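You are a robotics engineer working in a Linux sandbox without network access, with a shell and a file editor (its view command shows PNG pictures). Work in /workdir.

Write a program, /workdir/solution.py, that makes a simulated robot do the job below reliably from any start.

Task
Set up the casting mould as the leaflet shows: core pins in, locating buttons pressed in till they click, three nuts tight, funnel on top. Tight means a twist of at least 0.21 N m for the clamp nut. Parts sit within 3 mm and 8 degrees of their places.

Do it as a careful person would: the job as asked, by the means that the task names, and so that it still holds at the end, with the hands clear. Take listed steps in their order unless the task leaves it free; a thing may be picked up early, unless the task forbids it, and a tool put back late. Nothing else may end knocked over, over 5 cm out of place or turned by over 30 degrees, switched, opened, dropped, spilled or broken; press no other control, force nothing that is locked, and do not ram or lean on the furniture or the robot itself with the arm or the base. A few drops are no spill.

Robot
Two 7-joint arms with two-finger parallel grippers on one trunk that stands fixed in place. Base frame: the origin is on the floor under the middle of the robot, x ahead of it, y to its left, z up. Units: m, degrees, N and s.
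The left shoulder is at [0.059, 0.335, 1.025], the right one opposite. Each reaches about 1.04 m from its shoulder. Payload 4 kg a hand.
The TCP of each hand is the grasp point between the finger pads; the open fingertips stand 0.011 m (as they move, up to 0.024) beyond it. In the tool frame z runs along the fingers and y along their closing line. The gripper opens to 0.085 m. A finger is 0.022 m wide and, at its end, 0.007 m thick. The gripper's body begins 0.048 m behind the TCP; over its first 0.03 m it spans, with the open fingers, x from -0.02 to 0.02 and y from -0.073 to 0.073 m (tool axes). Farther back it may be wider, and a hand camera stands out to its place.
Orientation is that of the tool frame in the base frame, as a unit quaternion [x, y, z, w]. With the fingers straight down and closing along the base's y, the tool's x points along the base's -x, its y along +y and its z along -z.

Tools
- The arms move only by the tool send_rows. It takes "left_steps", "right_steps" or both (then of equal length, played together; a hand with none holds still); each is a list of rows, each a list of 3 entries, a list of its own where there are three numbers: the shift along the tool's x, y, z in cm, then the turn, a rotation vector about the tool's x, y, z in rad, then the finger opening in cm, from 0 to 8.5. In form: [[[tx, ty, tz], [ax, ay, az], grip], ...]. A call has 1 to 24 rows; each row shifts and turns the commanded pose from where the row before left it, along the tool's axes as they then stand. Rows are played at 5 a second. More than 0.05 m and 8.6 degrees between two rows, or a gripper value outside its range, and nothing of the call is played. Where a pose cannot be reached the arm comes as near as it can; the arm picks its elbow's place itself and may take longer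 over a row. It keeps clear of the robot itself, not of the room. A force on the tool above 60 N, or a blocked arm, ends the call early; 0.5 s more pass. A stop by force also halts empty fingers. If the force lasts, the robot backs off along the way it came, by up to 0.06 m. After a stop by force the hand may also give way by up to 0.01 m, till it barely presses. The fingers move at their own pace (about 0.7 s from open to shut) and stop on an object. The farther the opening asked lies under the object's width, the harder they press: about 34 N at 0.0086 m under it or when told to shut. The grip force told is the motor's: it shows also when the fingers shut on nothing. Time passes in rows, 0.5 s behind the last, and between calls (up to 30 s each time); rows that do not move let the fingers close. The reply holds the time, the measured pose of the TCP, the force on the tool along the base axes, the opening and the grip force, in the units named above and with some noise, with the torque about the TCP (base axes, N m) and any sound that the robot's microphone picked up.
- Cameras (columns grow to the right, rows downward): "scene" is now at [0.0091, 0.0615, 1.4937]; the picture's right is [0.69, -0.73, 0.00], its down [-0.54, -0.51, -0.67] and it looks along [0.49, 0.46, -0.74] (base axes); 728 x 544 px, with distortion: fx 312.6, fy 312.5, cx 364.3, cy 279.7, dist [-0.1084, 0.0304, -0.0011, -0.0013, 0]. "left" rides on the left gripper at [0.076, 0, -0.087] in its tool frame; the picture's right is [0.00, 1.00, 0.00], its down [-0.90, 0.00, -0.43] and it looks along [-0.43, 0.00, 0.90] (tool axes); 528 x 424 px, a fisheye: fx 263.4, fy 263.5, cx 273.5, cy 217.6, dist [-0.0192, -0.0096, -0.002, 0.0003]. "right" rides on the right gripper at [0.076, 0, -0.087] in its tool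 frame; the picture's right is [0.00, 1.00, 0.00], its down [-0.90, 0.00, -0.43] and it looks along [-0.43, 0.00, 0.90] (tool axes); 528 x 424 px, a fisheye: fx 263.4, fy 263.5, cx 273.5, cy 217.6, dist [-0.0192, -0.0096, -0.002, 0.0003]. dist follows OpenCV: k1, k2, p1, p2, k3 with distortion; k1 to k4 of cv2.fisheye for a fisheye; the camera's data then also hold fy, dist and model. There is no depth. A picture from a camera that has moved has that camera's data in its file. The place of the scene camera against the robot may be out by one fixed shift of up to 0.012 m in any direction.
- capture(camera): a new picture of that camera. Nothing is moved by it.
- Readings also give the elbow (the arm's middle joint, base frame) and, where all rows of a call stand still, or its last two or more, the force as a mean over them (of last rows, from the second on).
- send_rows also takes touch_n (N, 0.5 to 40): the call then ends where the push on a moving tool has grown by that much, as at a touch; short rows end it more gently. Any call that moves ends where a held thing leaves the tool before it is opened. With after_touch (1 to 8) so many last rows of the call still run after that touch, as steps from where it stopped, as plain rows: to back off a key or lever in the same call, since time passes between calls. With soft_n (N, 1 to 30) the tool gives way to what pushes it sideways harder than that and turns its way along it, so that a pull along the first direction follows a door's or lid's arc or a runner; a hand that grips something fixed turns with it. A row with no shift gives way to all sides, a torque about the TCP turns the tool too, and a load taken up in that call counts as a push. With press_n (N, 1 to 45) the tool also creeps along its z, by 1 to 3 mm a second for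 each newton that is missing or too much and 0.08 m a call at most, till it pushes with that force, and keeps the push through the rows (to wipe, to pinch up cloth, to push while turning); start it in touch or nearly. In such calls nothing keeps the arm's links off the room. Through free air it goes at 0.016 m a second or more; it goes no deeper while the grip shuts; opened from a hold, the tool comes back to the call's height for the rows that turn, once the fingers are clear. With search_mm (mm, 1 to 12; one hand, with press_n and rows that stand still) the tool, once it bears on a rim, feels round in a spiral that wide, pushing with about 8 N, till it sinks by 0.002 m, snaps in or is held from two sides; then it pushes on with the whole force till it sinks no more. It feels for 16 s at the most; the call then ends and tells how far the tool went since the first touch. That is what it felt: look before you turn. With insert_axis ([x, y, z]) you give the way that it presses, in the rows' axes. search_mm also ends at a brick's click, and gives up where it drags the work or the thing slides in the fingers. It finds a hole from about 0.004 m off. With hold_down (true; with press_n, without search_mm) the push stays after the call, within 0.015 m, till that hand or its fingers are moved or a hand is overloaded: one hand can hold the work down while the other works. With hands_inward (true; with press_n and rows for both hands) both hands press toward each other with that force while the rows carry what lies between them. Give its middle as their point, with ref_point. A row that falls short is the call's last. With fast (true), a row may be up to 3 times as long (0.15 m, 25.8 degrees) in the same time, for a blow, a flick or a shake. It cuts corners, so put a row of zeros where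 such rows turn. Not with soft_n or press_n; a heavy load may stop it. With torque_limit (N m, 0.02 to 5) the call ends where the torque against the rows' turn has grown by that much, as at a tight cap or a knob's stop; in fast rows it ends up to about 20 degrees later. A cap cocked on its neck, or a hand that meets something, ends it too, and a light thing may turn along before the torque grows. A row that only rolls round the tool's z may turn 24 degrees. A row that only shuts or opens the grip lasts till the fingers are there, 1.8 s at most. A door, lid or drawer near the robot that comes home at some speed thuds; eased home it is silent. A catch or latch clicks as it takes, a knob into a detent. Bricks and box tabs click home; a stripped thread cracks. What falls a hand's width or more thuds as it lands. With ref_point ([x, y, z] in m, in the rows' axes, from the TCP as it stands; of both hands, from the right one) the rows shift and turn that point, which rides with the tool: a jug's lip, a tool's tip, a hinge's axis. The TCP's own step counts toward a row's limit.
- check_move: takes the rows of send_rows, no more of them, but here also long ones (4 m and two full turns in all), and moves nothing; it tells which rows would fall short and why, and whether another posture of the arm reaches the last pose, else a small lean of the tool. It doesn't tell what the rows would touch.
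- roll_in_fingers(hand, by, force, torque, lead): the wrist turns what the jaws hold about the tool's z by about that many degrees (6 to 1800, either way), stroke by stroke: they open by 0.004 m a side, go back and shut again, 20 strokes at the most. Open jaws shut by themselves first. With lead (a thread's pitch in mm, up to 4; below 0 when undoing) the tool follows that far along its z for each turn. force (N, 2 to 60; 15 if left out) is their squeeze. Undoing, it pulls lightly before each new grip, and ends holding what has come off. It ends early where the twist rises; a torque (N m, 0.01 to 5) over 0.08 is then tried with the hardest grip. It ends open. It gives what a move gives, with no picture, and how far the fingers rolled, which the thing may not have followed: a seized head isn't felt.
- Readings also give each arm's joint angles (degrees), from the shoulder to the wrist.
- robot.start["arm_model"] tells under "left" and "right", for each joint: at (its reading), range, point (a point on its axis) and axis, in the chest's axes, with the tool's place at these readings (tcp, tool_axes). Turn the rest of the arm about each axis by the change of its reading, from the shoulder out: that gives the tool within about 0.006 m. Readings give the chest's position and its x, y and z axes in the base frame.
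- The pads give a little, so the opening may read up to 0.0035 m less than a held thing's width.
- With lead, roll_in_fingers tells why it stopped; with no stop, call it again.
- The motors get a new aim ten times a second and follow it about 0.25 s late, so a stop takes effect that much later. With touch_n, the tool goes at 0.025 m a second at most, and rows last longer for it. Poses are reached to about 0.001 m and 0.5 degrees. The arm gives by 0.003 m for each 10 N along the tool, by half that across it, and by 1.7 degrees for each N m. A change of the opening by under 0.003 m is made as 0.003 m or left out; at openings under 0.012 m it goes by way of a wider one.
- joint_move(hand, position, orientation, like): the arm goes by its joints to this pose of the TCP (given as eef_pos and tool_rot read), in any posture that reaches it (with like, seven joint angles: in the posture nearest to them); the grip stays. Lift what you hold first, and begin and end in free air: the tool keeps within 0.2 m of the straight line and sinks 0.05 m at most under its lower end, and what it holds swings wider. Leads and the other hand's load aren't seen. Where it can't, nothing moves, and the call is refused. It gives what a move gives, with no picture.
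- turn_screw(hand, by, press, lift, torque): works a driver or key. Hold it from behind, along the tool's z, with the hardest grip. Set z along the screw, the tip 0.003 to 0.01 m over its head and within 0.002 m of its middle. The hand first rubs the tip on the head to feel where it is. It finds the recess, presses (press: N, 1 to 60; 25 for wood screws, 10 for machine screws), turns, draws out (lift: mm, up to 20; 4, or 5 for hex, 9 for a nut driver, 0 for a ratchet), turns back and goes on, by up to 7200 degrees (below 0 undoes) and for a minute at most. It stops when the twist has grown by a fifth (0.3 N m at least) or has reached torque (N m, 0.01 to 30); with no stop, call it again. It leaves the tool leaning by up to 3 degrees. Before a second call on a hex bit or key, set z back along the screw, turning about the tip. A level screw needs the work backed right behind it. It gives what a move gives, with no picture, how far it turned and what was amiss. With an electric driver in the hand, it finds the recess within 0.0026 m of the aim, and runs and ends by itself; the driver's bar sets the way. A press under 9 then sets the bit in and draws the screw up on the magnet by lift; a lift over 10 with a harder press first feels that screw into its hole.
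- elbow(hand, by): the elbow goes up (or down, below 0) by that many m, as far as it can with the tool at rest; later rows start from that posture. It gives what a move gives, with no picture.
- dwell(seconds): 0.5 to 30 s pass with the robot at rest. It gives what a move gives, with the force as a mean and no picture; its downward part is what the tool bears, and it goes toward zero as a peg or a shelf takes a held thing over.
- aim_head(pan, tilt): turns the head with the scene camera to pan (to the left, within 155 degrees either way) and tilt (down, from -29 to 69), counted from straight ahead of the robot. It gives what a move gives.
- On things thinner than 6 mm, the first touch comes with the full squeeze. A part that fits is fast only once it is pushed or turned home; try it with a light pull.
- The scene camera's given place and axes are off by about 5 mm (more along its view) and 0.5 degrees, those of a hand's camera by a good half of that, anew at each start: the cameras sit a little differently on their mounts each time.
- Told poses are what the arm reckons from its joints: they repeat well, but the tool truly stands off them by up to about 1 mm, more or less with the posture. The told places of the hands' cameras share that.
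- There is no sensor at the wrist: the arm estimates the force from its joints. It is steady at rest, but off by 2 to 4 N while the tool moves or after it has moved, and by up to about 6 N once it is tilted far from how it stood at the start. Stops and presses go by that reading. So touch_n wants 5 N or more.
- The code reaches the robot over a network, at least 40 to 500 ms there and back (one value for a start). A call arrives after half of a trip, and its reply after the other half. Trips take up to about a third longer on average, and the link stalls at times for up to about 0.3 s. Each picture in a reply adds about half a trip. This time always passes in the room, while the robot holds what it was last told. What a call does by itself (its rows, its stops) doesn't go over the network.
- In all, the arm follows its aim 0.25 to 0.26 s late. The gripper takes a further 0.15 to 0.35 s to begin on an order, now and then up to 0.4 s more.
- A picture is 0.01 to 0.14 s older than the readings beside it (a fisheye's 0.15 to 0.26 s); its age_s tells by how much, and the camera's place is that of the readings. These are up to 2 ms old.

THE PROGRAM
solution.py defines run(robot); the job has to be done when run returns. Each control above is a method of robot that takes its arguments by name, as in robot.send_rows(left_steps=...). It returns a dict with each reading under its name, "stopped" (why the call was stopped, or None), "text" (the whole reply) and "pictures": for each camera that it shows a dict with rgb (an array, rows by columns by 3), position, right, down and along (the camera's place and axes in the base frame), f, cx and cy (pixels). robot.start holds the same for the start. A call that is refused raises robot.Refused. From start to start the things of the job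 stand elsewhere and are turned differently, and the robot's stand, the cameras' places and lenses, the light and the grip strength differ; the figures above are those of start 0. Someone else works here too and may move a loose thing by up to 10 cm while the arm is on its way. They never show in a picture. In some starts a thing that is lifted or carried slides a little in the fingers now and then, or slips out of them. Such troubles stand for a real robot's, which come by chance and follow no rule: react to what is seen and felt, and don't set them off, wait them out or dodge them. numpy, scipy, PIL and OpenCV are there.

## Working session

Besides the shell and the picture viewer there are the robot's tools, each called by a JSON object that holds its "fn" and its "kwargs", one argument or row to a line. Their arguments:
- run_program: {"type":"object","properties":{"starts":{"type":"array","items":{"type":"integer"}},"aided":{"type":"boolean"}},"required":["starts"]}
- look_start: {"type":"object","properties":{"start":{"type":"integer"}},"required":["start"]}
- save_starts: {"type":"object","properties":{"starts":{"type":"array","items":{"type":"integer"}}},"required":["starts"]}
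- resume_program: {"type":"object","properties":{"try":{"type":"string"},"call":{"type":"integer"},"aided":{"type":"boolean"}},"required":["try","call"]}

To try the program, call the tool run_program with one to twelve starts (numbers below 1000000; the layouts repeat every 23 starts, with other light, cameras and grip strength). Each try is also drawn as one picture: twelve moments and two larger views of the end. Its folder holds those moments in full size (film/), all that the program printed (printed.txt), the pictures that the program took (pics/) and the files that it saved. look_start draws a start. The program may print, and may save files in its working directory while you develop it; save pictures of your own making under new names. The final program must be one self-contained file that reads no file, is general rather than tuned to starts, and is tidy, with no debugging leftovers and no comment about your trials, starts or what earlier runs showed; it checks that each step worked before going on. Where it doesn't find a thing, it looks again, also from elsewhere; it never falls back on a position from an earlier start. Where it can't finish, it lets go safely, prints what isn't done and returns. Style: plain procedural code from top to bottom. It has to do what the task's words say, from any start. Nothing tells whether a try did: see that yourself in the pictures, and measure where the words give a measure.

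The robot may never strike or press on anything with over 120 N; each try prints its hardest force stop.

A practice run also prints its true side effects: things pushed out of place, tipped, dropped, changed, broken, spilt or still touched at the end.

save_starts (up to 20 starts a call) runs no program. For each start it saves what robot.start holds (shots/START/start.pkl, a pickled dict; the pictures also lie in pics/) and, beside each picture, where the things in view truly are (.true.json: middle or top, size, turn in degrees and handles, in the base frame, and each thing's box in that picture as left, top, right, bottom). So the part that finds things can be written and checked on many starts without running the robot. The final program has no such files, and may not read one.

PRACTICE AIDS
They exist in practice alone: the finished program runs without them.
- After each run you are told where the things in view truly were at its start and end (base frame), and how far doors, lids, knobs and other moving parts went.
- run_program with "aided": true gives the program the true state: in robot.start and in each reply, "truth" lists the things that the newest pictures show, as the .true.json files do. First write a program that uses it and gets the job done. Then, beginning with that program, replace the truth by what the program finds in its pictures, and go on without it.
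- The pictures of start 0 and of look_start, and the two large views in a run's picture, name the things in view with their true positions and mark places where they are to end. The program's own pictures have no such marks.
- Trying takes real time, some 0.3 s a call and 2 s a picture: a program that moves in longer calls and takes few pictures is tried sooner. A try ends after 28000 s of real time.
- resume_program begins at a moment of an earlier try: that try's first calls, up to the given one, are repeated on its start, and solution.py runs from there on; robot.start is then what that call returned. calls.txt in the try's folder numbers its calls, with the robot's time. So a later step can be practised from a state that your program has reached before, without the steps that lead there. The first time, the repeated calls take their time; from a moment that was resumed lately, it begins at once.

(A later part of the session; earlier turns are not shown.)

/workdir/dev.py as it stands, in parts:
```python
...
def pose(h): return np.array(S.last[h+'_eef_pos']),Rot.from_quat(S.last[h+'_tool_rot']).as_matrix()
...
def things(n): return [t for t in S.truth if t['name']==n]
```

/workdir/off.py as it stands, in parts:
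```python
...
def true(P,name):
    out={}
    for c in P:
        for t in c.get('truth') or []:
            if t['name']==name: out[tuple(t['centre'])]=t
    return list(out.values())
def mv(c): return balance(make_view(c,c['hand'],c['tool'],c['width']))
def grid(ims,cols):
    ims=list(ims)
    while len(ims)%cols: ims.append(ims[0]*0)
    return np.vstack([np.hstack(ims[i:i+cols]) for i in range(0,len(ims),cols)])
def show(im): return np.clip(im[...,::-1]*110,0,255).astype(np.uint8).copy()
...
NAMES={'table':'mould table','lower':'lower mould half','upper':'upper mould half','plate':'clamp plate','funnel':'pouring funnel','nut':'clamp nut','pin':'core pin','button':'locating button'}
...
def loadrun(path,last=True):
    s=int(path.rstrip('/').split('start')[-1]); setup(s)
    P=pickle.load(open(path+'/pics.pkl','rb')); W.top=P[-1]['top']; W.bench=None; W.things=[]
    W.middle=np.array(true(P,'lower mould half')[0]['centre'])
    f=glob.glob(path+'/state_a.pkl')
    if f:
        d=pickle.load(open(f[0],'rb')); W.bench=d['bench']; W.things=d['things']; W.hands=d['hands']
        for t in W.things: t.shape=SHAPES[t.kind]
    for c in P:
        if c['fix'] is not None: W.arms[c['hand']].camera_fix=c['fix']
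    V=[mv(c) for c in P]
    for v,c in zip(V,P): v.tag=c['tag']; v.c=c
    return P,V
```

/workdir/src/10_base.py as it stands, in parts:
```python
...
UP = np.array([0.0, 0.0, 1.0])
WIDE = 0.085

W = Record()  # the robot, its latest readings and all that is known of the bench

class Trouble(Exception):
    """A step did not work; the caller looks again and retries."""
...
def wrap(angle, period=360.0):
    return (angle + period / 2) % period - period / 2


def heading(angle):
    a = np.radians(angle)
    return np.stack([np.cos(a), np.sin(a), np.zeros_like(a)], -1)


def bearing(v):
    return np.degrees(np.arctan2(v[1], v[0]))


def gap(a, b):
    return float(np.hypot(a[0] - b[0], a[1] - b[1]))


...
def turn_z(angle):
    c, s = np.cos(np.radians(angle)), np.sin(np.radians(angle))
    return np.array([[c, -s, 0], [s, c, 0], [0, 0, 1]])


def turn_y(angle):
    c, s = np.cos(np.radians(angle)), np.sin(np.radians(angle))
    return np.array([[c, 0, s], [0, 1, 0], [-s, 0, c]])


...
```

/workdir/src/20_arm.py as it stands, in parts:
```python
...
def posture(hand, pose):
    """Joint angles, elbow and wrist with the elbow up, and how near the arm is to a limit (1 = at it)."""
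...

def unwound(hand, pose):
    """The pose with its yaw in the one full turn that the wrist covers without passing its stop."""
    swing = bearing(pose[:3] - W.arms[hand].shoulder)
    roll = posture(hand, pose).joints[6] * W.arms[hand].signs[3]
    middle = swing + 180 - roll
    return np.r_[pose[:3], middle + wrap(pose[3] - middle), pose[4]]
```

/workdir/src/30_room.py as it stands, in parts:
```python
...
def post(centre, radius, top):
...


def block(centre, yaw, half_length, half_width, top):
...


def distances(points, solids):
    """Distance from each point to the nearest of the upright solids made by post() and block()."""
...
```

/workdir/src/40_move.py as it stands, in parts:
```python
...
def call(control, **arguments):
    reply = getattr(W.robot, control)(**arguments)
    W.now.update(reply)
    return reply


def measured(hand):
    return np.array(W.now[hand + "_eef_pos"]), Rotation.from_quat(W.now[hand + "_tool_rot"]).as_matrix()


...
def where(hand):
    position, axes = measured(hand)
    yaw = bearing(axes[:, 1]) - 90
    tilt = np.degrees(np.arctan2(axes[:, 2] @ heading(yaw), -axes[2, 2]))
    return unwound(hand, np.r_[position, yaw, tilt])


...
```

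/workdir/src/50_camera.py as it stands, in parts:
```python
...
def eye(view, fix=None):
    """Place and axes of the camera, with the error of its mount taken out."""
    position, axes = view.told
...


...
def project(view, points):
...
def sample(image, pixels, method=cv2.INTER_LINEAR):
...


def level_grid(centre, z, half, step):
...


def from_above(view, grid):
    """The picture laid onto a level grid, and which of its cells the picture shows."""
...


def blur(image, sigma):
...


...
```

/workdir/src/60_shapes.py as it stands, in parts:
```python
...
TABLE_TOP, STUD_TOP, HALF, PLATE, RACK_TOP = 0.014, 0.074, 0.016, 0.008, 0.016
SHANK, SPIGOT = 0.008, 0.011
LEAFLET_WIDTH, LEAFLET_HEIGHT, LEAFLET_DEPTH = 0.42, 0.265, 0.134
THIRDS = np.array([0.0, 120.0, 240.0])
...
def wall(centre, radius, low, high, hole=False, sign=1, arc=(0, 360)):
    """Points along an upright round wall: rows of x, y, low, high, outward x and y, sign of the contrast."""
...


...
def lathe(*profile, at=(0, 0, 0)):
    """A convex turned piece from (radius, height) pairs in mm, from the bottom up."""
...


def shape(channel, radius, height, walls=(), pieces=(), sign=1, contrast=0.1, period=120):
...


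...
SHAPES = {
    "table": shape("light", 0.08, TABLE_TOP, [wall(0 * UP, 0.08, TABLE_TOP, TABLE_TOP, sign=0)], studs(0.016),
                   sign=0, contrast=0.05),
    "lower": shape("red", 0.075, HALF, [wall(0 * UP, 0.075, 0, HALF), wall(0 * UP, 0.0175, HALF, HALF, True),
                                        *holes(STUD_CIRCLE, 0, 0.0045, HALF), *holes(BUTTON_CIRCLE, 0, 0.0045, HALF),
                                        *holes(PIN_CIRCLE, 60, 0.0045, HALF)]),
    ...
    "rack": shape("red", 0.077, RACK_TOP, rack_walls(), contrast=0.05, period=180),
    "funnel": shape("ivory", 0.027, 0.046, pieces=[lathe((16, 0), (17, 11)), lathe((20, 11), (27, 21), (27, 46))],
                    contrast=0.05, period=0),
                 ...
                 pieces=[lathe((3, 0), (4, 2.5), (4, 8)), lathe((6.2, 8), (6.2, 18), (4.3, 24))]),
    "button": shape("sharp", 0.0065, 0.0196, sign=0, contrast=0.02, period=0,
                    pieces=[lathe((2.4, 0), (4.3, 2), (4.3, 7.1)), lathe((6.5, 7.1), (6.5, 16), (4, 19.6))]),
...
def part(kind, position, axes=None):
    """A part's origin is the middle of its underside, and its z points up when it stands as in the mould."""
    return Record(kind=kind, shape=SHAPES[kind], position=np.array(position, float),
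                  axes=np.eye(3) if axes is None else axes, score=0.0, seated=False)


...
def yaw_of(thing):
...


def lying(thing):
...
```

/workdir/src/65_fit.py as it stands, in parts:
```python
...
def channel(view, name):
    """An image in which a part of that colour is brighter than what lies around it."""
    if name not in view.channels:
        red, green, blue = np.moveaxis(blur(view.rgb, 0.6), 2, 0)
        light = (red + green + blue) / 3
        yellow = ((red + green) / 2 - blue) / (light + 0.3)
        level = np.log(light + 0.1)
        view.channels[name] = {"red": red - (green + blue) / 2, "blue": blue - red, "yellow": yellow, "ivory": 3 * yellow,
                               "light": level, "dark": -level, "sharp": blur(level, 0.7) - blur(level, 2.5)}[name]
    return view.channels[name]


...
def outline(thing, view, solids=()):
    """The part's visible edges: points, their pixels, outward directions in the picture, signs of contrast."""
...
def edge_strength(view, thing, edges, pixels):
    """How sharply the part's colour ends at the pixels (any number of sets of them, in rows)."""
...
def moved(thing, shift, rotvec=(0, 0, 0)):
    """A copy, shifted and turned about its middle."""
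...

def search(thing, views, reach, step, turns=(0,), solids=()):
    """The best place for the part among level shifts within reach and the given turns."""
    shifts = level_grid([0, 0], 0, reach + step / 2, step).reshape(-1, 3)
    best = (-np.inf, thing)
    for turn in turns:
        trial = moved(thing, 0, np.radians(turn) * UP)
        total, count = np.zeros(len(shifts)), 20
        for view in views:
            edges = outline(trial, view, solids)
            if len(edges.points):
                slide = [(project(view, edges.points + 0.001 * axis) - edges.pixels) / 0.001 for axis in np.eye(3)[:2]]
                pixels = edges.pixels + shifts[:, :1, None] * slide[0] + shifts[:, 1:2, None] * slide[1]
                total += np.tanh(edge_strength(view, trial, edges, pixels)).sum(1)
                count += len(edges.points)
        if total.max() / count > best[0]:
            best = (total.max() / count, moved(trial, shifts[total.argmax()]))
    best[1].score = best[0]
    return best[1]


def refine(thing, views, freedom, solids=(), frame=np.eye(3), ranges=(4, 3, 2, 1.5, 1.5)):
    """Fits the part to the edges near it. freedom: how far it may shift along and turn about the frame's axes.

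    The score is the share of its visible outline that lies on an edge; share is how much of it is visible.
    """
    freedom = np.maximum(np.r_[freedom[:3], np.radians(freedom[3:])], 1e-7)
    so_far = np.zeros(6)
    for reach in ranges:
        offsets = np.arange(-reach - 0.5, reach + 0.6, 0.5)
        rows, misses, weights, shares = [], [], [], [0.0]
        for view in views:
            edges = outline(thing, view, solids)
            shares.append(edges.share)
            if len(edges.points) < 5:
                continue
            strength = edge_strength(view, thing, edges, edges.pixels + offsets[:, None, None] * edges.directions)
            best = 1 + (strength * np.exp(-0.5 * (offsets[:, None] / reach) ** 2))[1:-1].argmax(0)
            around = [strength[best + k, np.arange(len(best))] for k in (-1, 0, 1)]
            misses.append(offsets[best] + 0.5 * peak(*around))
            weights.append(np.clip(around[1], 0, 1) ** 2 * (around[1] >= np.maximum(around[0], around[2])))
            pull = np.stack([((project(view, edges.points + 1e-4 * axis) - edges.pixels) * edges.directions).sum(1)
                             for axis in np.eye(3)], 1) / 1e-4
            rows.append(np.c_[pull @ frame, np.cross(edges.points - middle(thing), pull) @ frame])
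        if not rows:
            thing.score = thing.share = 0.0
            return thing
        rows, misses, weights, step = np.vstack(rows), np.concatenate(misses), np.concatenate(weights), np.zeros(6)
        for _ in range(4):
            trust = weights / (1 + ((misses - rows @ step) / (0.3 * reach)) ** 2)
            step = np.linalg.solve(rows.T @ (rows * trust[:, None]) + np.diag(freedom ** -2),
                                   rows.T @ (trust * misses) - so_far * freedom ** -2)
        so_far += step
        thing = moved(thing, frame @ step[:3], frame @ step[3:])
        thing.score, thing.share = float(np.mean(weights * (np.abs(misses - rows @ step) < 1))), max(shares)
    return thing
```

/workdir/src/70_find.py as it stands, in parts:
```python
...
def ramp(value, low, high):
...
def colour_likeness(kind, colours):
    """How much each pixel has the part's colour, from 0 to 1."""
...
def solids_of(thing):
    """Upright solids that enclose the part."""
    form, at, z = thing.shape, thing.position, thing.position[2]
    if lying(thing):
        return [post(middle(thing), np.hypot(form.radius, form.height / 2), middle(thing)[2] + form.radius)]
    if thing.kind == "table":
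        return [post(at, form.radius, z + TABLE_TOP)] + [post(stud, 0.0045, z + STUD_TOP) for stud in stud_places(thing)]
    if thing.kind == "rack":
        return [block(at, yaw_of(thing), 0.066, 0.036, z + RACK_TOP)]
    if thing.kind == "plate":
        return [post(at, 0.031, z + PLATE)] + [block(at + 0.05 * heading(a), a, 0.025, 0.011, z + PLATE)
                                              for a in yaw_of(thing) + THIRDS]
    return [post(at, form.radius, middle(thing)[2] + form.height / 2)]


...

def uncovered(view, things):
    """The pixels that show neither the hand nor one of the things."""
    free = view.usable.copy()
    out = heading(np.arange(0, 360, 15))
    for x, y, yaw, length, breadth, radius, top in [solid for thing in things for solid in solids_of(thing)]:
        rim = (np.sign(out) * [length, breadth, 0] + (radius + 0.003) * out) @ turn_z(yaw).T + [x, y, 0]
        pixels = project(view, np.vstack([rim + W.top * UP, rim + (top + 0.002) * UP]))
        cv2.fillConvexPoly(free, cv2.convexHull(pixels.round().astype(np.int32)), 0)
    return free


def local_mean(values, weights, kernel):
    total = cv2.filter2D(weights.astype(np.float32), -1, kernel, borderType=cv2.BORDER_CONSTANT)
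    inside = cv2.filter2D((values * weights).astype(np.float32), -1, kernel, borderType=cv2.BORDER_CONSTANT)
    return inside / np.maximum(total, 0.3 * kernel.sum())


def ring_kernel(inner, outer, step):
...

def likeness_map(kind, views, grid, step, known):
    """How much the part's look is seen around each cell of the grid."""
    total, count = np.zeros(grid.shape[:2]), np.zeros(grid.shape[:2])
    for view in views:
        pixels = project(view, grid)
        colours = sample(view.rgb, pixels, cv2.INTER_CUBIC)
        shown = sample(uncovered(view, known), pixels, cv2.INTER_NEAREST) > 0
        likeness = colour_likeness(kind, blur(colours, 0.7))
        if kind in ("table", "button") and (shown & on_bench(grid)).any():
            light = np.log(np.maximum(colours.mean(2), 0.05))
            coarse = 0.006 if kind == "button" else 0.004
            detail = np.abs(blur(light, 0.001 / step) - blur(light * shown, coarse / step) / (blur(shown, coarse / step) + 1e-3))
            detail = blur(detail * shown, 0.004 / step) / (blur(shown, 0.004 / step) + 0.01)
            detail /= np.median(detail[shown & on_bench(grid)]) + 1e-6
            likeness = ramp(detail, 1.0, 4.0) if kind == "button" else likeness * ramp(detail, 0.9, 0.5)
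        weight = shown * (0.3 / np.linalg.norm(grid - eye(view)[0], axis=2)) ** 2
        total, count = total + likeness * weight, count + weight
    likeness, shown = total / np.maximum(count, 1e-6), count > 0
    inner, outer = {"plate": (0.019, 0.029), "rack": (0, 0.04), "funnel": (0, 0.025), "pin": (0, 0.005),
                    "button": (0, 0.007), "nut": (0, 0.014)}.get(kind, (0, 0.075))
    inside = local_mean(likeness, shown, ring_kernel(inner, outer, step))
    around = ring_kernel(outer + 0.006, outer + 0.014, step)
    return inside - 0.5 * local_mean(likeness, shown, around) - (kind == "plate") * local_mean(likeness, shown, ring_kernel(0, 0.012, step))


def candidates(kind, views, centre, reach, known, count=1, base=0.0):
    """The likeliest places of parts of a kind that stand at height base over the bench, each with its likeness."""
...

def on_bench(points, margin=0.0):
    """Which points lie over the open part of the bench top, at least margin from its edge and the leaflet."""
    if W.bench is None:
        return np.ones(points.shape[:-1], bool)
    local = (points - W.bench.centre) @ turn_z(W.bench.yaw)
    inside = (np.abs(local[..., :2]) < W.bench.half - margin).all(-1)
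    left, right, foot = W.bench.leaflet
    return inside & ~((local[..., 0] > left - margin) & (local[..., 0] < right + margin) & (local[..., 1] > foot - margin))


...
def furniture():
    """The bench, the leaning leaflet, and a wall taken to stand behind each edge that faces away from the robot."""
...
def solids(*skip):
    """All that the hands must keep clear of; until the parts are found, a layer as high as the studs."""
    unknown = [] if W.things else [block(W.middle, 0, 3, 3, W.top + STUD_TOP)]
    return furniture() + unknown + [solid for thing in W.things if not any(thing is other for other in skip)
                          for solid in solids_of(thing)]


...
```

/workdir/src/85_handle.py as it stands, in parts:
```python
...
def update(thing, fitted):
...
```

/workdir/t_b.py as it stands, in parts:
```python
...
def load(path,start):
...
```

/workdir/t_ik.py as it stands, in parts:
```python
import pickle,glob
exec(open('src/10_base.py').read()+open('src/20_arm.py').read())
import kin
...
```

```bash
cd /workdir && python3 - <<'E'
s=open('src/60_shapes.py').read()
i=s.index('    "funnel": shape('); j=s.index('    "button": shape(')
s=s[:i]+'''    "funnel": shape("sharp", 0.027, 0.046, [wall(0 * UP, 0.0235, 0.046, 0.046, sign=0)],
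                    [lathe((15, 0), (17, 3), (17, 14)), lathe((22, 14), (27, 22), (27, 46))], sign=0, contrast=0.03, period=0),
    "nut": shape("yellow", 0.015, 0.014, [wall(0 * UP, 0.0035, 0.014, 0.014, True)],
                 [lathe((8, 0), (8, 5.5)), lathe((14.2, 5.5), (14.8, 6.1), (14.8, 13.4), (14.2, 14))], period=0),
    "pin": shape("yellow", 0.0065, 0.024, period=0,
                 pieces=[lathe((2.4, 0), (3.7, 2), (3.7, 8.5)), lathe((5, 8.5), (6, 9.3), (6, 18.5), (4.3, 23.8))]),
'''+s[j:]
open('src/60_shapes.py','w').write(s)
s=open('src/70_find.py').read()
s=s.replace('''        return [post(at, 0.031, z + PLATE)] + [block(at + 0.05 * heading(a), a, 0.025, 0.011, z + PLATE)
                                              for a in yaw_of(thing) + THIRDS]''','''        return ([post(at + 0.0246 * heading(a), 0.0066, z + PLATE) for a in range(0, 360, 20)]
                + [block(at + 0.05 * heading(a), a, 0.025, 0.011, z + PLATE) for a in yaw_of(thing) + THIRDS])''')
open('src/70_find.py','w').write(s)
s=open('off.py').read()
s=s.replace("    V=[mv(c) for c in P]\n    for v,c in zip(V,P): v.tag","    if glob.glob(path+'/cal.pkl'):\n        W.top,f=pickle.load(open(path+'/cal.pkl','rb'))\n        for h in f: W.arms[h].camera_fix=f[h]\n    V=[mv(c) for c in P]\n    for v,c in zip(V,P): v.tag")
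open('off.py','w').write(s)
E
cat > t_o.py <<'E'
from off import *
for s in (0,1,5,9,11,14,15):
    P,V=loadrun(f'runs/018_start{s}'); sc=[v for v in V if v.tag=='scan']
    W.things=[t for t in W.things if t.kind!='button']
    T=true(P,'locating button'); t0=time.time()
    c=candidates('button',sc,W.bench.centre,0.45,W.things,7)
    print(s,' '.join('%.2f(%d)'%(l,1000*min(gap(p,t['centre']) for t in T)) for p,l in c),len(sc),'%.1fs'%(time.time()-t0))
E
python3 t_o.py
```

```text
0 0.92(2) 0.87(126) 0.86(129) 0.83(188) 0.82(116) 0.80(43) 0.80(86) 7 1.5s
1 0.87(5) 0.86(178) 0.84(262) 0.82(231) 0.82(217) 0.81(212) 0.81(156) 7 1.5s
5 0.86(2) 0.83(54) 0.82(168) 0.81(416) 0.78(4) 0.78(169) 0.77(136) 10 1.6s
9 0.87(1) 0.86(150) 0.84(73) 0.81(54) 0.81(1) 0.80(48) 0.77(201) 10 1.6s
11 0.89(94) 0.85(80) 0.84(3) 0.83(4) 0.81(4) 0.81(222) 0.79(231) 10 1.4s
14 0.92(1) 0.87(223) 0.86(3) 0.85(1) 0.83(280) 0.81(161) 0.79(140) 10 1.4s
15 0.86(103) 0.85(2) 0.81(207) 0.80(203) 0.79(72) 0.78(227) 0.78(183) 9 1.3s
```

```bash
cd /workdir && cat > t_p.py <<'E'
from off import *
ims=[]
for s in (0,1,5,9,11,14,15,8):
    P,V=loadrun(f'runs/018_start{s}'); sc=[v for v in V if v.tag=='scan']
    for t in true(P,'locating button'):
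        g=level_grid(t['centre'],t['centre'][2],0.035,0.0005)
        vs=sorted([v for v in sc if from_above(v,g)[1][50:90,50:90].all()],key=lambda v:np.linalg.norm(eye(v)[0]-t['centre']))
        for v in (vs+[None]*3)[:3]:
            if v is None: ims.append(np.zeros((140,140,3),np.uint8)); continue
            im=show(from_above(v,g)[0])[:140,:140].copy(); cv2.putText(im,'%d %d/%d'%(s,1000*np.linalg.norm(eye(v)[0]-t['centre']),len(vs)),(3,12),0,0.4,(0,255,255)); ims.append(im)
cv2.imwrite('v/a.png',grid(ims,9))
E
python3 t_p.py
```

```text
(no output)
```

View /workdir/v/a.png

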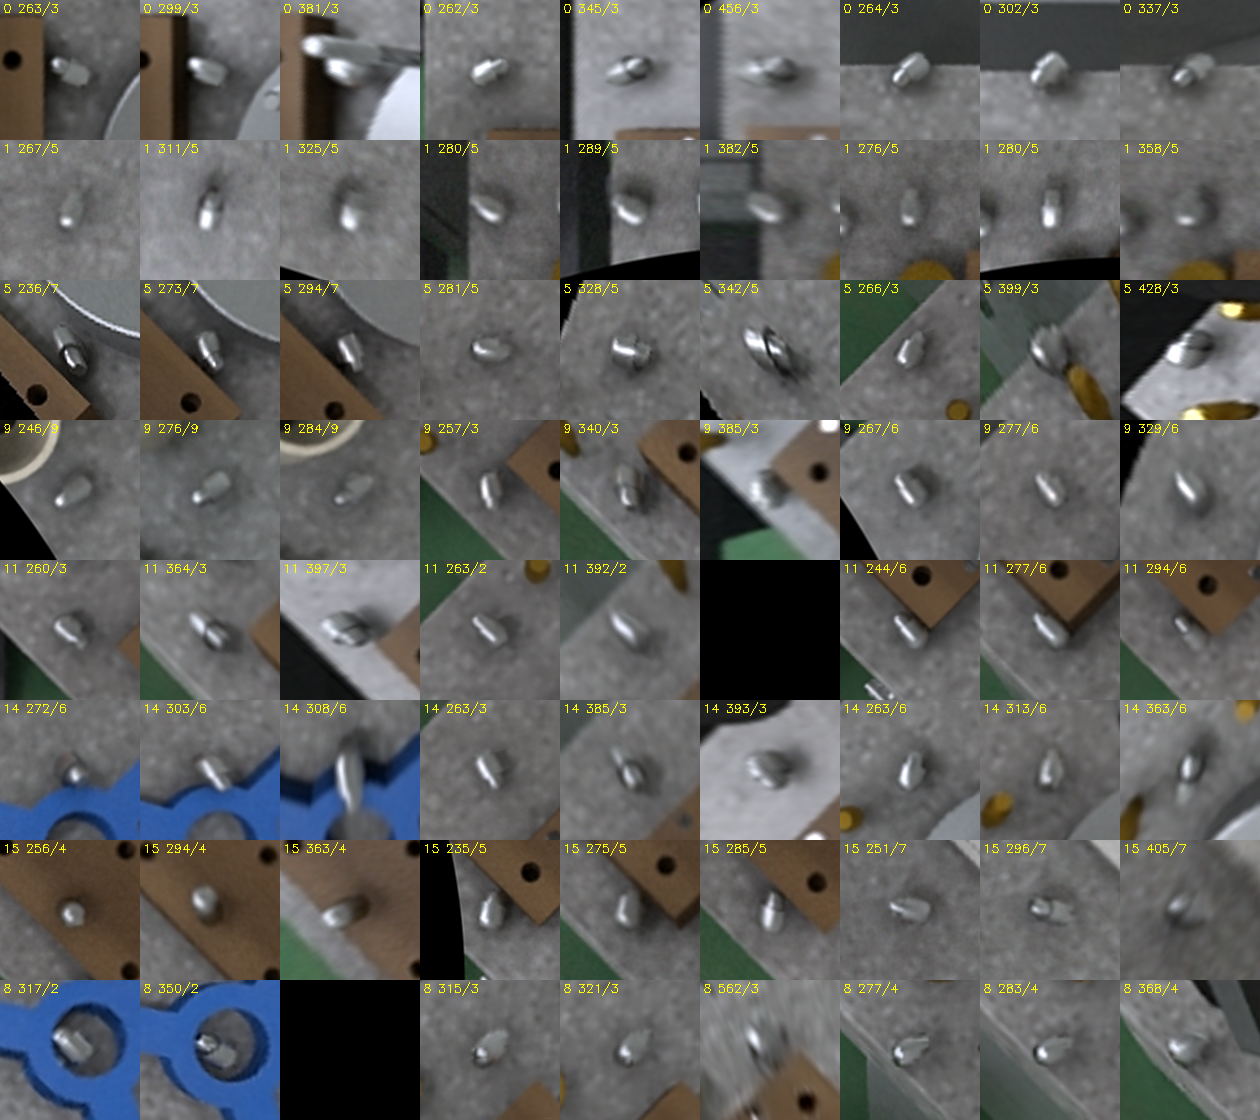

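```bash
cd /workdir && cat > t_o.py <<'E'
from off import *
def glints(views,grid,step,known,sig,mode):
    total,count=np.zeros((3,*grid.shape[:2])),np.zeros(grid.shape[:2]); tot2=count.copy()
    for view in views:
        pixels=project(view,grid); colours=sample(view.rgb,pixels,cv2.INTER_CUBIC)
        shown=sample(uncovered(view,known),pixels,cv2.INTER_NEAREST)>0
        shown&=cv2.erode(sample(view.usable,pixels,cv2.INTER_NEAREST),np.ones((9,9)))>0
        light=blur(np.log(np.maximum(colours.min(2),0.5)),sig/step)
        gy,gx=np.gradient(light); yy,yx=np.gradient(gy); xx=np.gradient(gx,axis=1)
        w=shown*(0.3/np.linalg.norm(grid-eye(view)[0],axis=2))**4
        H=np.array([xx,yy,yx])*(sig/step)**2
        total+=H*w; count+=w
        tot2+=w*np.clip(-(H[0]+H[1])/2-mode*np.hypot((H[0]-H[1])/2,H[2]),0,0.1)
    xx,yy,xy=total/(count+0.2)
    return -(xx+yy)/2-mode*np.hypot((xx-yy)/2,xy), tot2/(count+0.2)
R={}
for s in (0,1,5,9,11,14,15,8):
    P,V=loadrun(f'runs/018_start{s}'); sc=[v for v in V if v.tag=='scan']
    if s==8: continue
    W.things=[t for t in W.things if t.kind!='button']
    T=true(P,'locating button'); step=0.0015
    g=level_grid(W.bench.centre,W.top+0.007,0.45,step)
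    for sig,mode in ((0.0025,0.7),(0.0035,0.7),(0.0035,1),(0.0045,1)):
      for k,m in enumerate(glints(sc,g,step,W.things,sig,mode)):
        m[~on_bench(g,-0.008)]=0; out=''
        for _ in range(6):
            c=np.unravel_index(m.argmax(),m.shape); d=1000*min(gap(g[c],t['centre']) for t in T); out+=' %2.0f%s'%(m[c]*1000,'*' if d<9 else ' ')
            m[np.linalg.norm(g-g[c],axis=2)<0.02]=0
        R.setdefault((sig,mode,k),[]).append(out)
for k,v in R.items(): print(k,'|'.join(v))
E
python3 t_o.py
```

```text
(0.0025, 0.7, 0)  160* 120* 119* 92  75  72 | 170* 158* 110* 88  75  65 | 142* 136* 111* 67  63  58 | 115* 98* 81* 67  67  64 | 81* 80* 76* 64  61  60 | 170* 118* 90  71  67  66*| 126* 85* 83  83  74  67 
(0.0025, 0.7, 1)  92* 90* 89* 73  70  69 | 95* 95* 93* 88  65  62 | 92* 92* 90* 69  56  52 | 95* 78* 72* 69  59  59 | 79* 76* 76* 68  56  53 | 91* 85* 69  66* 55  47 | 95* 80* 77  68  67  66 
(0.0035, 0.7, 0)  152* 128* 126* 100  86  78 | 166* 138* 135* 109  85  78 | 124* 115* 105* 76  62  60 | 122* 91* 78  77  66  64 | 92* 84* 76  71* 66  66 | 166* 127* 82  72* 71  60 | 146* 89  84  77  76  76 
(0.0035, 0.7, 1)  94* 93* 88* 85  84  70 | 95* 95* 94* 88  74  70 | 94* 92* 92* 69  62  59 | 96* 82* 78  70  69  64 | 83* 83* 75  68  67* 65 | 93* 90* 75* 69  59  56 | 97* 84  77  77  70  62 
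(0.0035, 1, 0)  139* 113* 109* 94  77  72 | 160* 132* 116* 106  79  77 | 103* 102* 86* 74  61  58 | 102* 74  68* 65  65  63 | 76  62* 61  61* 60  59 | 155* 110* 80  70  54  54 | 131* 86  79  75  73  62 
(0.0035, 1, 1)  94* 90* 85* 83  71  65 | 95* 95* 93* 88  64  64 | 92* 83* 79* 69  61  54 | 91* 74  69  65* 63  56 | 73  68  62* 61  61* 57 | 92* 82* 69  62* 54  53 | 96* 79  77  73  59  56 
(0.0045, 1, 0)  138* 129* 115  103* 84  75 | 140* 119* 114  109* 85  76 | 86* 81* 77  75* 75  72 | 103* 82  81  73* 72  65 | 86  76  69  68* 68  67*| 137* 104* 74  66  61  61 | 135* 95  90  85  77  61 
(0.0045, 1, 1)  94* 93* 91  79* 75  72 | 95* 93* 88  83* 79  66 | 81* 77  75* 71* 69  69 | 88* 81  81  70  63* 57 | 84  68  67* 65  65  64*| 93* 82* 74  69  66* 58 | 97* 90  82  77  77  61 
```

```bash
cd /workdir && cat > t_o2.py <<'E'
src=open('t_o.py').read(); exec(src[:src.index('R={}')])
ims=[]
for s in (0,1,5,9,11,14,15):
    P,V=loadrun(f'runs/018_start{s}'); sc=[v for v in V if v.tag=='scan']
    W.things=[t for t in W.things if t.kind!='button']
    T=true(P,'locating button'); step=0.001
    g=level_grid(W.bench.centre,W.top+0.007,0.45,step)
    m=glints(sc,g,step,W.things,0.002,0.7)[0]
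    m[~on_bench(g,-0.008)]=0; out=''
    for _ in range(8):
        c=np.unravel_index(m.argmax(),m.shape); d=1000*min(gap(g[c],t['centre']) for t in T)
        gg=level_grid(g[c],g[c][2],0.035,0.0005)
        vs=sorted([v for v in sc if from_above(v,gg)[1][60:80,60:80].all()],key=lambda v:np.linalg.norm(eye(v)[0]-g[c]))
        ax=turn_y(90); f=search(part('button',g[c]-ax[:,2]*0.01,ax),vs[:3],0.005,0.001,range(0,360,20))
        im=show(from_above(vs[0],gg)[0])[:140,:140].copy(); cv2.putText(im,'%d %d%s %.2f'%(s,m[c]*1000,'*' if d<9 else '',f.score),(3,12),0,0.4,(0,255,255)); ims.append(im)
        m[np.linalg.norm(g-g[c],axis=2)<0.02]=0
cv2.imwrite('v/a.png',grid(ims,8))
E
python3 t_o2.py
```

```text
(no output)
```

View /workdir/v/a.png

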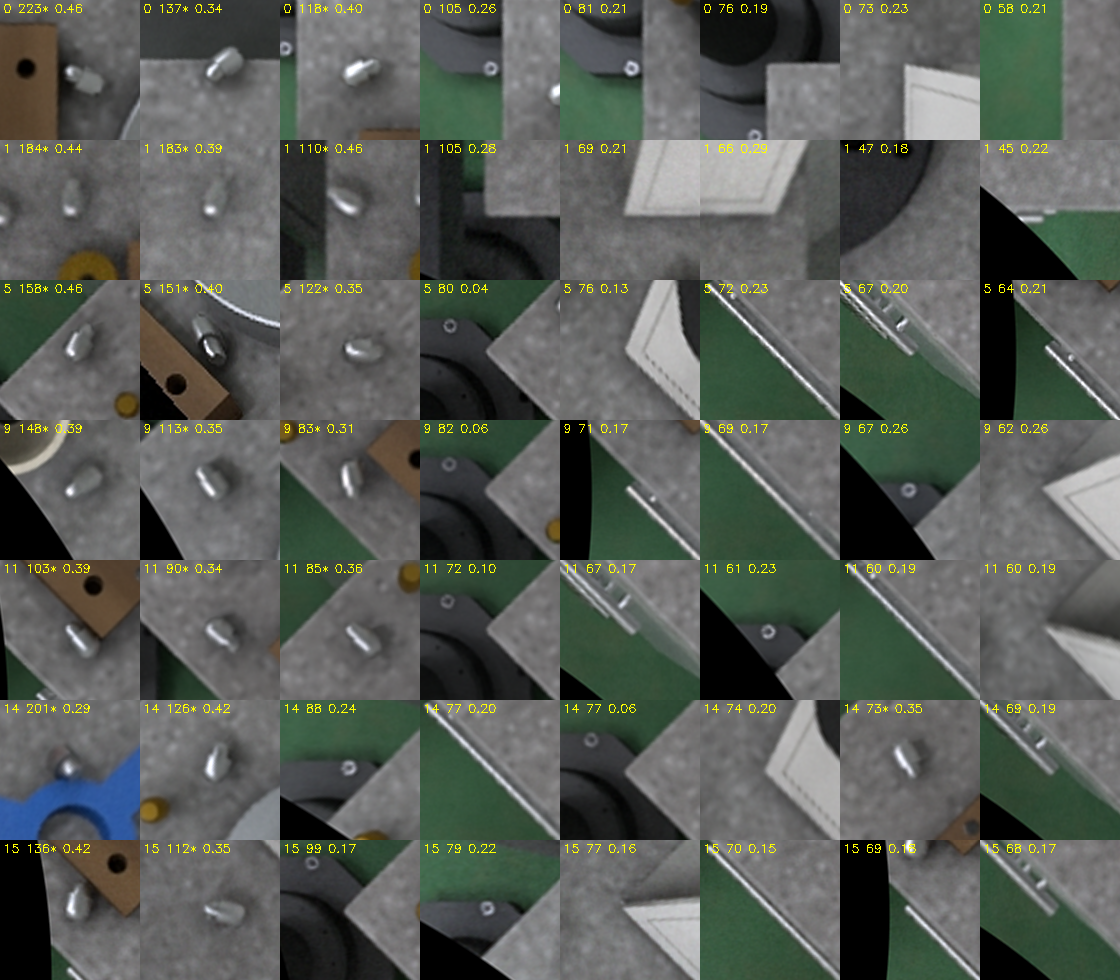

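```bash
cd /workdir && python3 - <<'E'
# ---- 10_base
s=open('src/10_base.py').read()
s=s.replace('''WIDE = 0.085
''','''WIDE = 0.085
STEPS = {"lower": 1, "pin": 3, "button": 3, "upper": 1, "plate": 1, "nut": 3, "funnel": 1}
''')
open('src/10_base.py','w').write(s)

# ---- 20_arm
s=open('src/20_arm.py').read()
i=s.index('def unwound')
s=s[:i]+'''def unwound(hand, pose, roll=None):
    """The pose with its yaw in the full turn that has the wrist at about that roll, or well away from its stops."""
    if roll is None:
        roll = posture(hand, pose).joints[6]
    middle = bearing(pose[:3] - W.arms[hand].shoulder) + 180 - roll * W.arms[hand].signs[3]
    return np.r_[pose[:3], middle + wrap(pose[3] - middle), pose[4]]
'''
open('src/20_arm.py','w').write(s)

# ---- 40_move
s=open('src/40_move.py').read()
s=s.replace('''    reply = getattr(W.robot, control)(**arguments)
    W.now.update(reply)
    return reply
''','''    try:
        reply = getattr(W.robot, control)(**arguments)
    except W.robot.Refused as refusal:
        raise Trouble("%s was refused: %s" % (control, refusal))
    W.now.update(reply)
    W.sounds += str(reply.get("heard", ""))
    return reply
''')
s=s.replace("    return unwound(hand, np.r_[position, yaw, tilt])","    return unwound(hand, np.r_[position, yaw, tilt], W.now[hand + \"_joint angles\"][6])")
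open('src/40_move.py','w').write(s)

# ---- 60_shapes
s=open('src/60_shapes.py').read()
s=s.replace("SHANK, SPIGOT = 0.008, 0.011\n","SUNK = {\"pin\": 0.009, \"button\": 0.007, \"funnel\": 0.014}  # how deep a part sits in its hole\n")
s=s.replace("axes=np.eye(3) if axes is None else axes, score=0.0, seated=False)","axes=np.eye(3) if axes is None else axes, score=0.0, seated=kind == \"table\", failures=0)")
s+='''

def small(thing):
    return thing.shape.radius < 0.01


def those(kind):
    return [thing for thing in W.things if thing.kind == kind]


def the(kind):
    if not those(kind):
        raise Trouble("the %s is not found" % kind)
    return those(kind)[0]


def others(*skip):
    return [thing for thing in W.things if not any(thing is other for other in skip)]


def mould():
    return [thing for thing in W.things if thing.seated]
'''
open('src/60_shapes.py','w').write(s)

# ---- 65_fit
s=open('src/65_fit.py').read()
s=s.replace('''"ivory": 3 * yellow,
                               "light"''','''
                               "light"''').replace('"yellow": yellow, \n','"yellow": yellow,\n')
i=s.index('def search'); j=s.index('def refine')
s=s[:i]+'''def search(thing, views, reach, step, turns=(0,), solids=()):
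    """The best place for the part among level shifts within reach and the given turns.

    Its score tells how much of the outline lies on edges; the views may disagree by a step.
    """
    grid = level_grid([step / 2, step / 2], 0, reach + step / 2, step)
    shifts, best = grid.reshape(-1, 3), None
    for turn in turns:
        trial = moved(thing, 0, np.radians(turn) * UP)
        total, count = np.zeros(grid.shape[:2]), 20
        for view in views:
            edges = outline(trial, view, solids)
            if len(edges.points):
                slide = [(project(view, edges.points + 0.001 * axis) - edges.pixels) / 0.001 for axis in np.eye(3)[:2]]
                pixels = edges.pixels + shifts[:, :1, None] * slide[0] + shifts[:, 1:2, None] * slide[1]
                scores = np.tanh(edge_strength(view, trial, edges, pixels)).sum(1).reshape(total.shape)
                total += (scores + cv2.dilate(scores, np.ones((3, 3)))) / 2
                count += len(edges.points)
        if best is None or total.max() / count > best.score:
            best = moved(trial, shifts[total.argmax()])
            best.score = total.max() / count
    return best


'''+s[j:]
s=s.replace('''frame's axes.

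    The score is the share of its visible outline that lies on an edge; share is how much of it is visible.
    """''','''frame's axes."""''')
s=s.replace("rows, misses, weights, shares = [], [], [], [0.0]","rows, misses, weights = [], [], []")
s=s.replace("            shares.append(edges.share)\n","")
s=s.replace('''            thing.score = thing.share = 0.0
            return thing
''','''            break
''')
s=s.replace('''        thing.score, thing.share = float(np.mean(weights * (np.abs(misses - rows @ step) < 1))), max(shares)
    return thing
''','''    scored = moved(thing, 0)
    scored.score = search(thing, views, 0.0004, 0.0004, solids=solids).score
    return scored
''')
open('src/65_fit.py','w').write(s)

# ---- 70_find
s=open('src/70_find.py').read()
s=s.replace('''    if lying(thing):
        return [post(middle(thing), np.hypot(form.radius, form.height / 2), middle(thing)[2] + form.radius)]
''','''    if lying(thing):
        centres = at + np.outer([0.25, 0.7], form.height * thing.axes[:, 2])
        return [post(centre, form.radius, centre[2] + form.radius) for centre in centres]
''')
i=s.index('def uncovered'); j=s.index('def local_mean')
s=s[:i]+'''def solids_among(things):
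    return [solid for thing in things for solid in solids_of(thing)]


def floors():
    """The levels that a part can rest on, each with the things whose tops form it; first the bench."""
    hosts = [thing for thing in W.things if thing.shape.period and thing.kind != "table"]
    return [(W.top, None)] + [(host.position[2] + host.shape.height, host) for host in hosts]


def over(host, points, margin):
    """Which points lie over the host, or over the bench if there is none, or no more than margin beside it."""
    if host is None:
        return on_bench(points, -margin)
    return distances(points.reshape(-1, 3) * [1, 1, 0], solids_of(host)).reshape(points.shape[:-1]) < margin


def uncovered(view, things, floor):
    """The pixels that show neither the hand nor a thing that stands higher than the floor."""
    free = view.usable.copy()
    out = heading(np.arange(0, 360, 15))
    for x, y, yaw, length, breadth, radius, top in solids_among(things):
        if top > floor + 0.002:
            rim = (np.sign(out) * [length, breadth, 0] + (radius + 0.002) * out) @ turn_z(yaw).T + [x, y, 0]
            pixels = project(view, np.vstack([rim + floor * UP, rim + (top + 0.001) * UP]))
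            cv2.fillConvexPoly(free, cv2.convexHull(pixels.round().astype(np.int32)), 0)
    return free


'''+s[j:]
i=s.index('def likeness_map'); j=s.index('def on_bench')
s=s[:i]+'''def bend(image, step):
    """The three second derivatives of an image at the scale of a button's highlight."""
    down, right = np.gradient(blur(image, 0.0022 / step))
    return np.array([np.gradient(right, axis=1), *np.gradient(down)]) * (0.0022 / step) ** 2


def likeness_map(kind, views, grid, step, known, floor):
    """How much the part's look is seen around each cell of the grid.

    A button is told by its highlight, the table by its lack of grain, everything else by its colour.
    """
    total, count = 0.0, np.zeros(grid.shape[:2])
    for view in views:
        pixels = project(view, grid)
        colours = sample(view.rgb, pixels, cv2.INTER_CUBIC)
        shown = sample(uncovered(view, known, floor), pixels, cv2.INTER_NEAREST) > 0
        shown &= cv2.erode(sample(view.usable, pixels, cv2.INTER_NEAREST), np.ones((9, 9))) > 0
        likeness = colour_likeness(kind, blur(colours, 0.7))
        if kind == "button":
            likeness = bend(np.log(np.maximum(colours.min(2), 0.5)), step)
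        elif kind == "table" and (shown & on_bench(grid)).any():
            light = np.log(np.maximum(colours.mean(2), 0.05))
            detail = np.abs(blur(light, 0.001 / step) - blur(light * shown, 0.004 / step) / (blur(shown, 0.004 / step) + 1e-3))
            detail = blur(detail * shown, 0.004 / step) / (blur(shown, 0.004 / step) + 0.01)
            likeness *= ramp(detail / (np.median(detail[shown & on_bench(grid)]) + 1e-6), 0.9, 0.5)
        weight = shown * (0.3 / np.linalg.norm(grid - eye(view)[0], axis=2)) ** 4
        total, count = total + likeness * weight, count + weight
    if kind == "button":
        xx, yy, xy = total / (count + 0.2)
        return -4 * (xx + yy) - 5.6 * np.hypot((xx - yy) / 2, xy)
    likeness, shown = total / np.maximum(count, 1e-6), count > 0
    inner, outer = {"plate": (0.019, 0.029), "rack": (0, 0.04), "funnel": (0, 0.025), "pin": (0, 0.005),
                    "nut": (0, 0.014)}.get(kind, (0, 0.075))
    inside = local_mean(likeness, shown, ring_kernel(inner, outer, step))
    around = local_mean(likeness, shown, ring_kernel(outer + 0.006, outer + 0.014, step))
    return inside - 0.5 * around - (kind == "plate") * local_mean(likeness, shown, ring_kernel(0, 0.012, step))


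def candidates(kind, views, centre, reach, known, count):
    """The likeliest places for a part of the kind within reach of the centre, each with its likeness."""
    form, found = SHAPES[kind], []
    step = 0.002 if form.radius > 0.02 else 0.0012
    level = {"pin": 0.011, "button": 0.007, "funnel": 0.035}.get(kind, form.height)
    for floor, host in floors()[:1] if form.period else floors():
        spot, half = (centre, reach) if host is None else (host.position, host.shape.radius)
        grid = level_grid(spot, floor + level, half + form.radius + 0.02, step)
        likeness = likeness_map(kind, views, grid, step, known, floor)
        likeness[~over(host, grid, 0.002) | (np.linalg.norm(grid[..., :2] - centre[:2], axis=2) > reach)] = 0
        for _ in range(count):
            cell = np.unravel_index(likeness.argmax(), likeness.shape)
            found.append((grid[cell] - level * UP, float(likeness[cell])))
            likeness[np.linalg.norm(grid - grid[cell], axis=2) < max(1.8 * form.radius, 0.016)] = 0
    return sorted(found, key=lambda item: -item[1])[:count]


def resting_poses(thing, known):
    """The ways in which the part can rest at about its place, each with the turns worth trying."""
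    form, place = thing.shape, middle(thing)
    if form.period:
        return [(thing, np.arange(-form.period / 2, form.period / 2, 3))]
    poses = []
    for floor, host in floors():
        if host is None or over(host, place, 0.005):
            spot = np.r_[place[:2], floor]
            poses.append((part(thing.kind, spot), (0,)))
            if small(thing):
                if host:
                    poses.append((part(thing.kind, spot - SUNK[thing.kind] * UP), (0,)))
                propped = known and host is None and distances(spot[None], solids_among(known))[0] < 0.012
                for pitch in (0, -28, 28) if propped else (0,):
                    axes = turn_y(90 + pitch)
                    centre = spot + (form.radius + 0.0001 * abs(pitch)) * UP
                    poses.append((part(thing.kind, centre - axes[:, 2] * form.height / 2, axes), range(0, 360, 10)))
    return poses


def fit(thing, views, reach, known):
    """Fits a part at rest to the pictures, from a rough place. Its lead tells by how much other poses fit worse."""
    form, hiding = thing.shape, solids_among(known)
    step = max(reach / 12, 0.0006 if small(thing) else 0.001)
    trials = [search(pose, views, reach, step, (turn,), hiding) for pose, turns in resting_poses(thing, known) for turn in turns]
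    for trial in trials:
        trial.score -= 0.04 * propped(trial)
    best = max(trials, key=lambda trial: trial.score)
    rivals = [trial.score for trial in trials if trial.axes[:, 2] @ best.axes[:, 2] < 0.5]
    found = refine(best, views, freedom_at_rest(best), hiding)
    found.lead = best.score - max(rivals + [0])
    return found


def propped(thing):
    return 0.1 < abs(thing.axes[2, 2]) < 0.9


def freedom_at_rest(thing):
    if propped(thing):
        return [0.003, 0.003, 0.002, 8, 8, 8]
    return [0.004, 0.004, 0, 0, 0, 8 * (lying(thing) or thing.shape.period > 0)]


def convincing(thing):
    return thing.score > (0.25 if thing.shape.sign == 0 else 0.35)


def spot_parts(kind, views, centre, reach, known):
    """The parts of the kind that the pictures seem to show within reach of the centre, the likeliest first."""
    found = []
    count = {"button": 9, "pin": 5, "nut": 4}.get(kind, 1)
    for place, likeness in candidates(kind, views, centre, reach, known, count):
        if likeness > 0.35:
            nearest = sorted(views, key=lambda view: np.linalg.norm(eye(view)[0] - place))
            thing = part(kind, place)
            showing = [view for view in nearest if outline(thing, view).share > 0.5][:3 if small(thing) else 6]
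            thing = fit(thing, showing, 0.012 if thing.shape.radius > 0.02 else 0.006, known)
            thing.likeness = thing.score + 0.12 * likeness
            if thing.score > 0.15:
                found.append(thing)
    found.sort(key=lambda thing: -thing.likeness)
    return [thing for k, thing in enumerate(found) if all(gap(middle(thing), middle(other)) > 0.01 for other in found[:k])]


'''+s[j:]
s=s.replace('''    return furniture() + unknown + [solid for thing in W.things if not any(thing is other for other in skip)
                          for solid in solids_of(thing)]''','''    return furniture() + unknown + solids_among(others(*skip))''')
s=s.replace("propped = known and host is None","beside = known and host is None").replace("if propped else (0,)","if beside else (0,)")
open('src/70_find.py','w').write(s)
E
cat > t_o.py <<'E'
from off import *
for s in map(int,sys.argv[1:]):
    P,V=loadrun(f'runs/018_start{s}'); sc=[v for v in V if v.tag=='scan']
    rack=W.things[0]; rack.position[2]=W.top; W.things=[fit(rack,sc,0.006,[])]; print('==',s,'rack %.2f'%W.things[0].score)
    for kind in ('lower','upper','plate','table','funnel','nut','pin','button'):
        t0=time.time(); f=spot_parts(kind,sc,W.bench.centre,0.45,W.things); T=true(P,NAMES[kind]); W.things+=f[:STEPS.get(kind,1)]
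        print('  ',kind,' '.join('%.2f/%.2f(%d%s)'%(t.score,t.likeness,1000*min(gap(middle(t),x['centre']) for x in T),'L'*int(lying(t))+'P'*int(propped(t))+'H'*int(t.position[2]>W.top+0.004 and not lying(t))) for t in f),'%.1fs'%(time.time()-t0),end='\n' if kind in('funnel','pin','button') else '')
E
python3 t_o.py 0 1 5 9 11 14 15
```

```text
== 0 rack 0.78
   lower 0.82/0.91(0) 1.0s   upper 0.93/1.04(0) 1.5s   plate 0.92/1.02(13) 0.9s   table 0.73/0.82(0) 2.2s   funnel 0.88/0.98(1) 1.1s
   nut 0.76/0.88(0) 0.75/0.87(1) 0.74/0.86(0) 2.0s   pin 0.87/0.98(0) 0.86/0.98(1) 0.80/0.91(0) 2.1s
   button 0.48/0.67(3) 0.32/0.43(2) 0.35/0.41(44H) 0.27/0.39(1) 0.26/0.37(39) 0.18/0.25(180) 0.18/0.23(539) 2.5s
== 1 rack 0.69
   lower 0.81/0.90(0) 1.1s   upper 0.90/1.01(0) 1.3s   plate 0.93/1.03(13) 0.7s   table 0.71/0.80(0) 3.3s   funnel 0.78/0.89(0) 1.4s
   nut 0.73/0.85(0) 0.67/0.79(0) 0.67/0.79(1) 0.29/0.33(16H) 2.4s   pin 0.85/0.96(1) 0.85/0.96(0) 0.83/0.94(0) 1.5s
   button 0.48/0.65(3) 0.51/0.62(1) 0.40/0.57(2) 0.27/0.36(114) 0.23/0.28(99H) 0.21/0.28(289) 0.20/0.26(295) 0.16/0.21(162) 2.5s
== 5 rack 0.77
   lower 0.79/0.88(0) 1.4s   upper 0.94/1.04(0) 1.6s   plate 0.85/0.94(13) 1.4s   table 0.69/0.78(0) 3.7s   funnel 0.72/0.81(0) 1.0s
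   nut 0.86/0.97(0) 0.78/0.88(0) 0.75/0.86(0) 0.41/0.47(264) 2.5s   pin 0.87/0.99(1) 0.87/0.98(0) 0.85/0.97(0) 2.0s
   button 0.39/0.50(2) 0.34/0.48(3) 0.22/0.37(4) 0.29/0.35(143) 0.27/0.34(236) 0.23/0.29(144H) 0.21/0.28(267) 0.16/0.22(336) 3.6s
== 9 rack 0.78
   lower 0.80/0.89(0) 1.2s   upper 0.92/1.03(0) 1.3s   plate 0.91/1.01(13) 1.1s   table 0.72/0.81(0) 3.7s   funnel 0.79/0.89(0) 1.2s
   nut 0.73/0.85(0) 0.72/0.82(0) 0.67/0.78(1) 0.44/0.50(371) 2.4s   pin 0.86/0.97(1) 0.84/0.96(1) 0.80/0.91(1) 2.0s
   button 0.38/0.49(0) 0.26/0.33(3) 0.20/0.33(3) 0.26/0.32(74) 0.24/0.30(188) 0.20/0.27(50) 0.16/0.23(130) 3.3s
== 11 rack 0.78
   lower 0.81/0.90(0) 1.4s   upper 0.91/1.02(0) 2.0s   plate 0.91/1.00(15) 1.2s   table 0.71/0.79(0) 4.4s   funnel 0.66/0.77(2) 1.0s
   nut 0.75/0.86(1) 0.72/0.83(1) 0.49/0.59(1) 2.4s   pin 0.86/0.97(1) 0.86/0.97(0) 0.85/0.96(1) 1.9s
   button 0.49/0.56(2) 0.35/0.44(1) 0.29/0.37(0) 0.28/0.33(67) 0.24/0.29(41) 0.22/0.27(172) 0.19/0.24(356) 0.19/0.24(35) 3.6s
== 14 rack 0.78
   lower 0.77/0.86(0) 1.1s   upper 0.93/1.03(0) 1.3s   plate 0.83/0.92(13) 1.3s   table 0.72/0.80(0) 4.0s   funnel 0.70/0.80(0) 1.4s
   nut 0.75/0.86(0) 0.74/0.84(1) 0.73/0.84(1) 2.3s   pin 0.87/0.98(0) 0.86/0.97(1) 0.86/0.97(0) 2.0s
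   button 0.48/0.59(1) 0.33/0.51(1) 0.20/0.27(230) 0.17/0.25(88) 0.16/0.23(1) 0.15/0.22(202) 3.6s
== 15 rack 0.75
   lower 0.79/0.88(0) 1.1s   upper 0.91/1.01(0) 1.1s   plate 0.91/1.01(13) 0.8s   table 0.69/0.77(0) 3.0s   funnel 0.63/0.73(0) 1.3s
   nut 0.74/0.85(0) 0.71/0.83(0) 0.59/0.70(0) 2.1s   pin 0.87/0.98(0) 0.86/0.98(0) 0.84/0.95(1) 1.9s
   button 0.63/0.84(1H) 0.47/0.60(2) 0.38/0.48(3) 0.19/0.25(186) 0.18/0.25(60) 0.17/0.23(69) 2.9s
```

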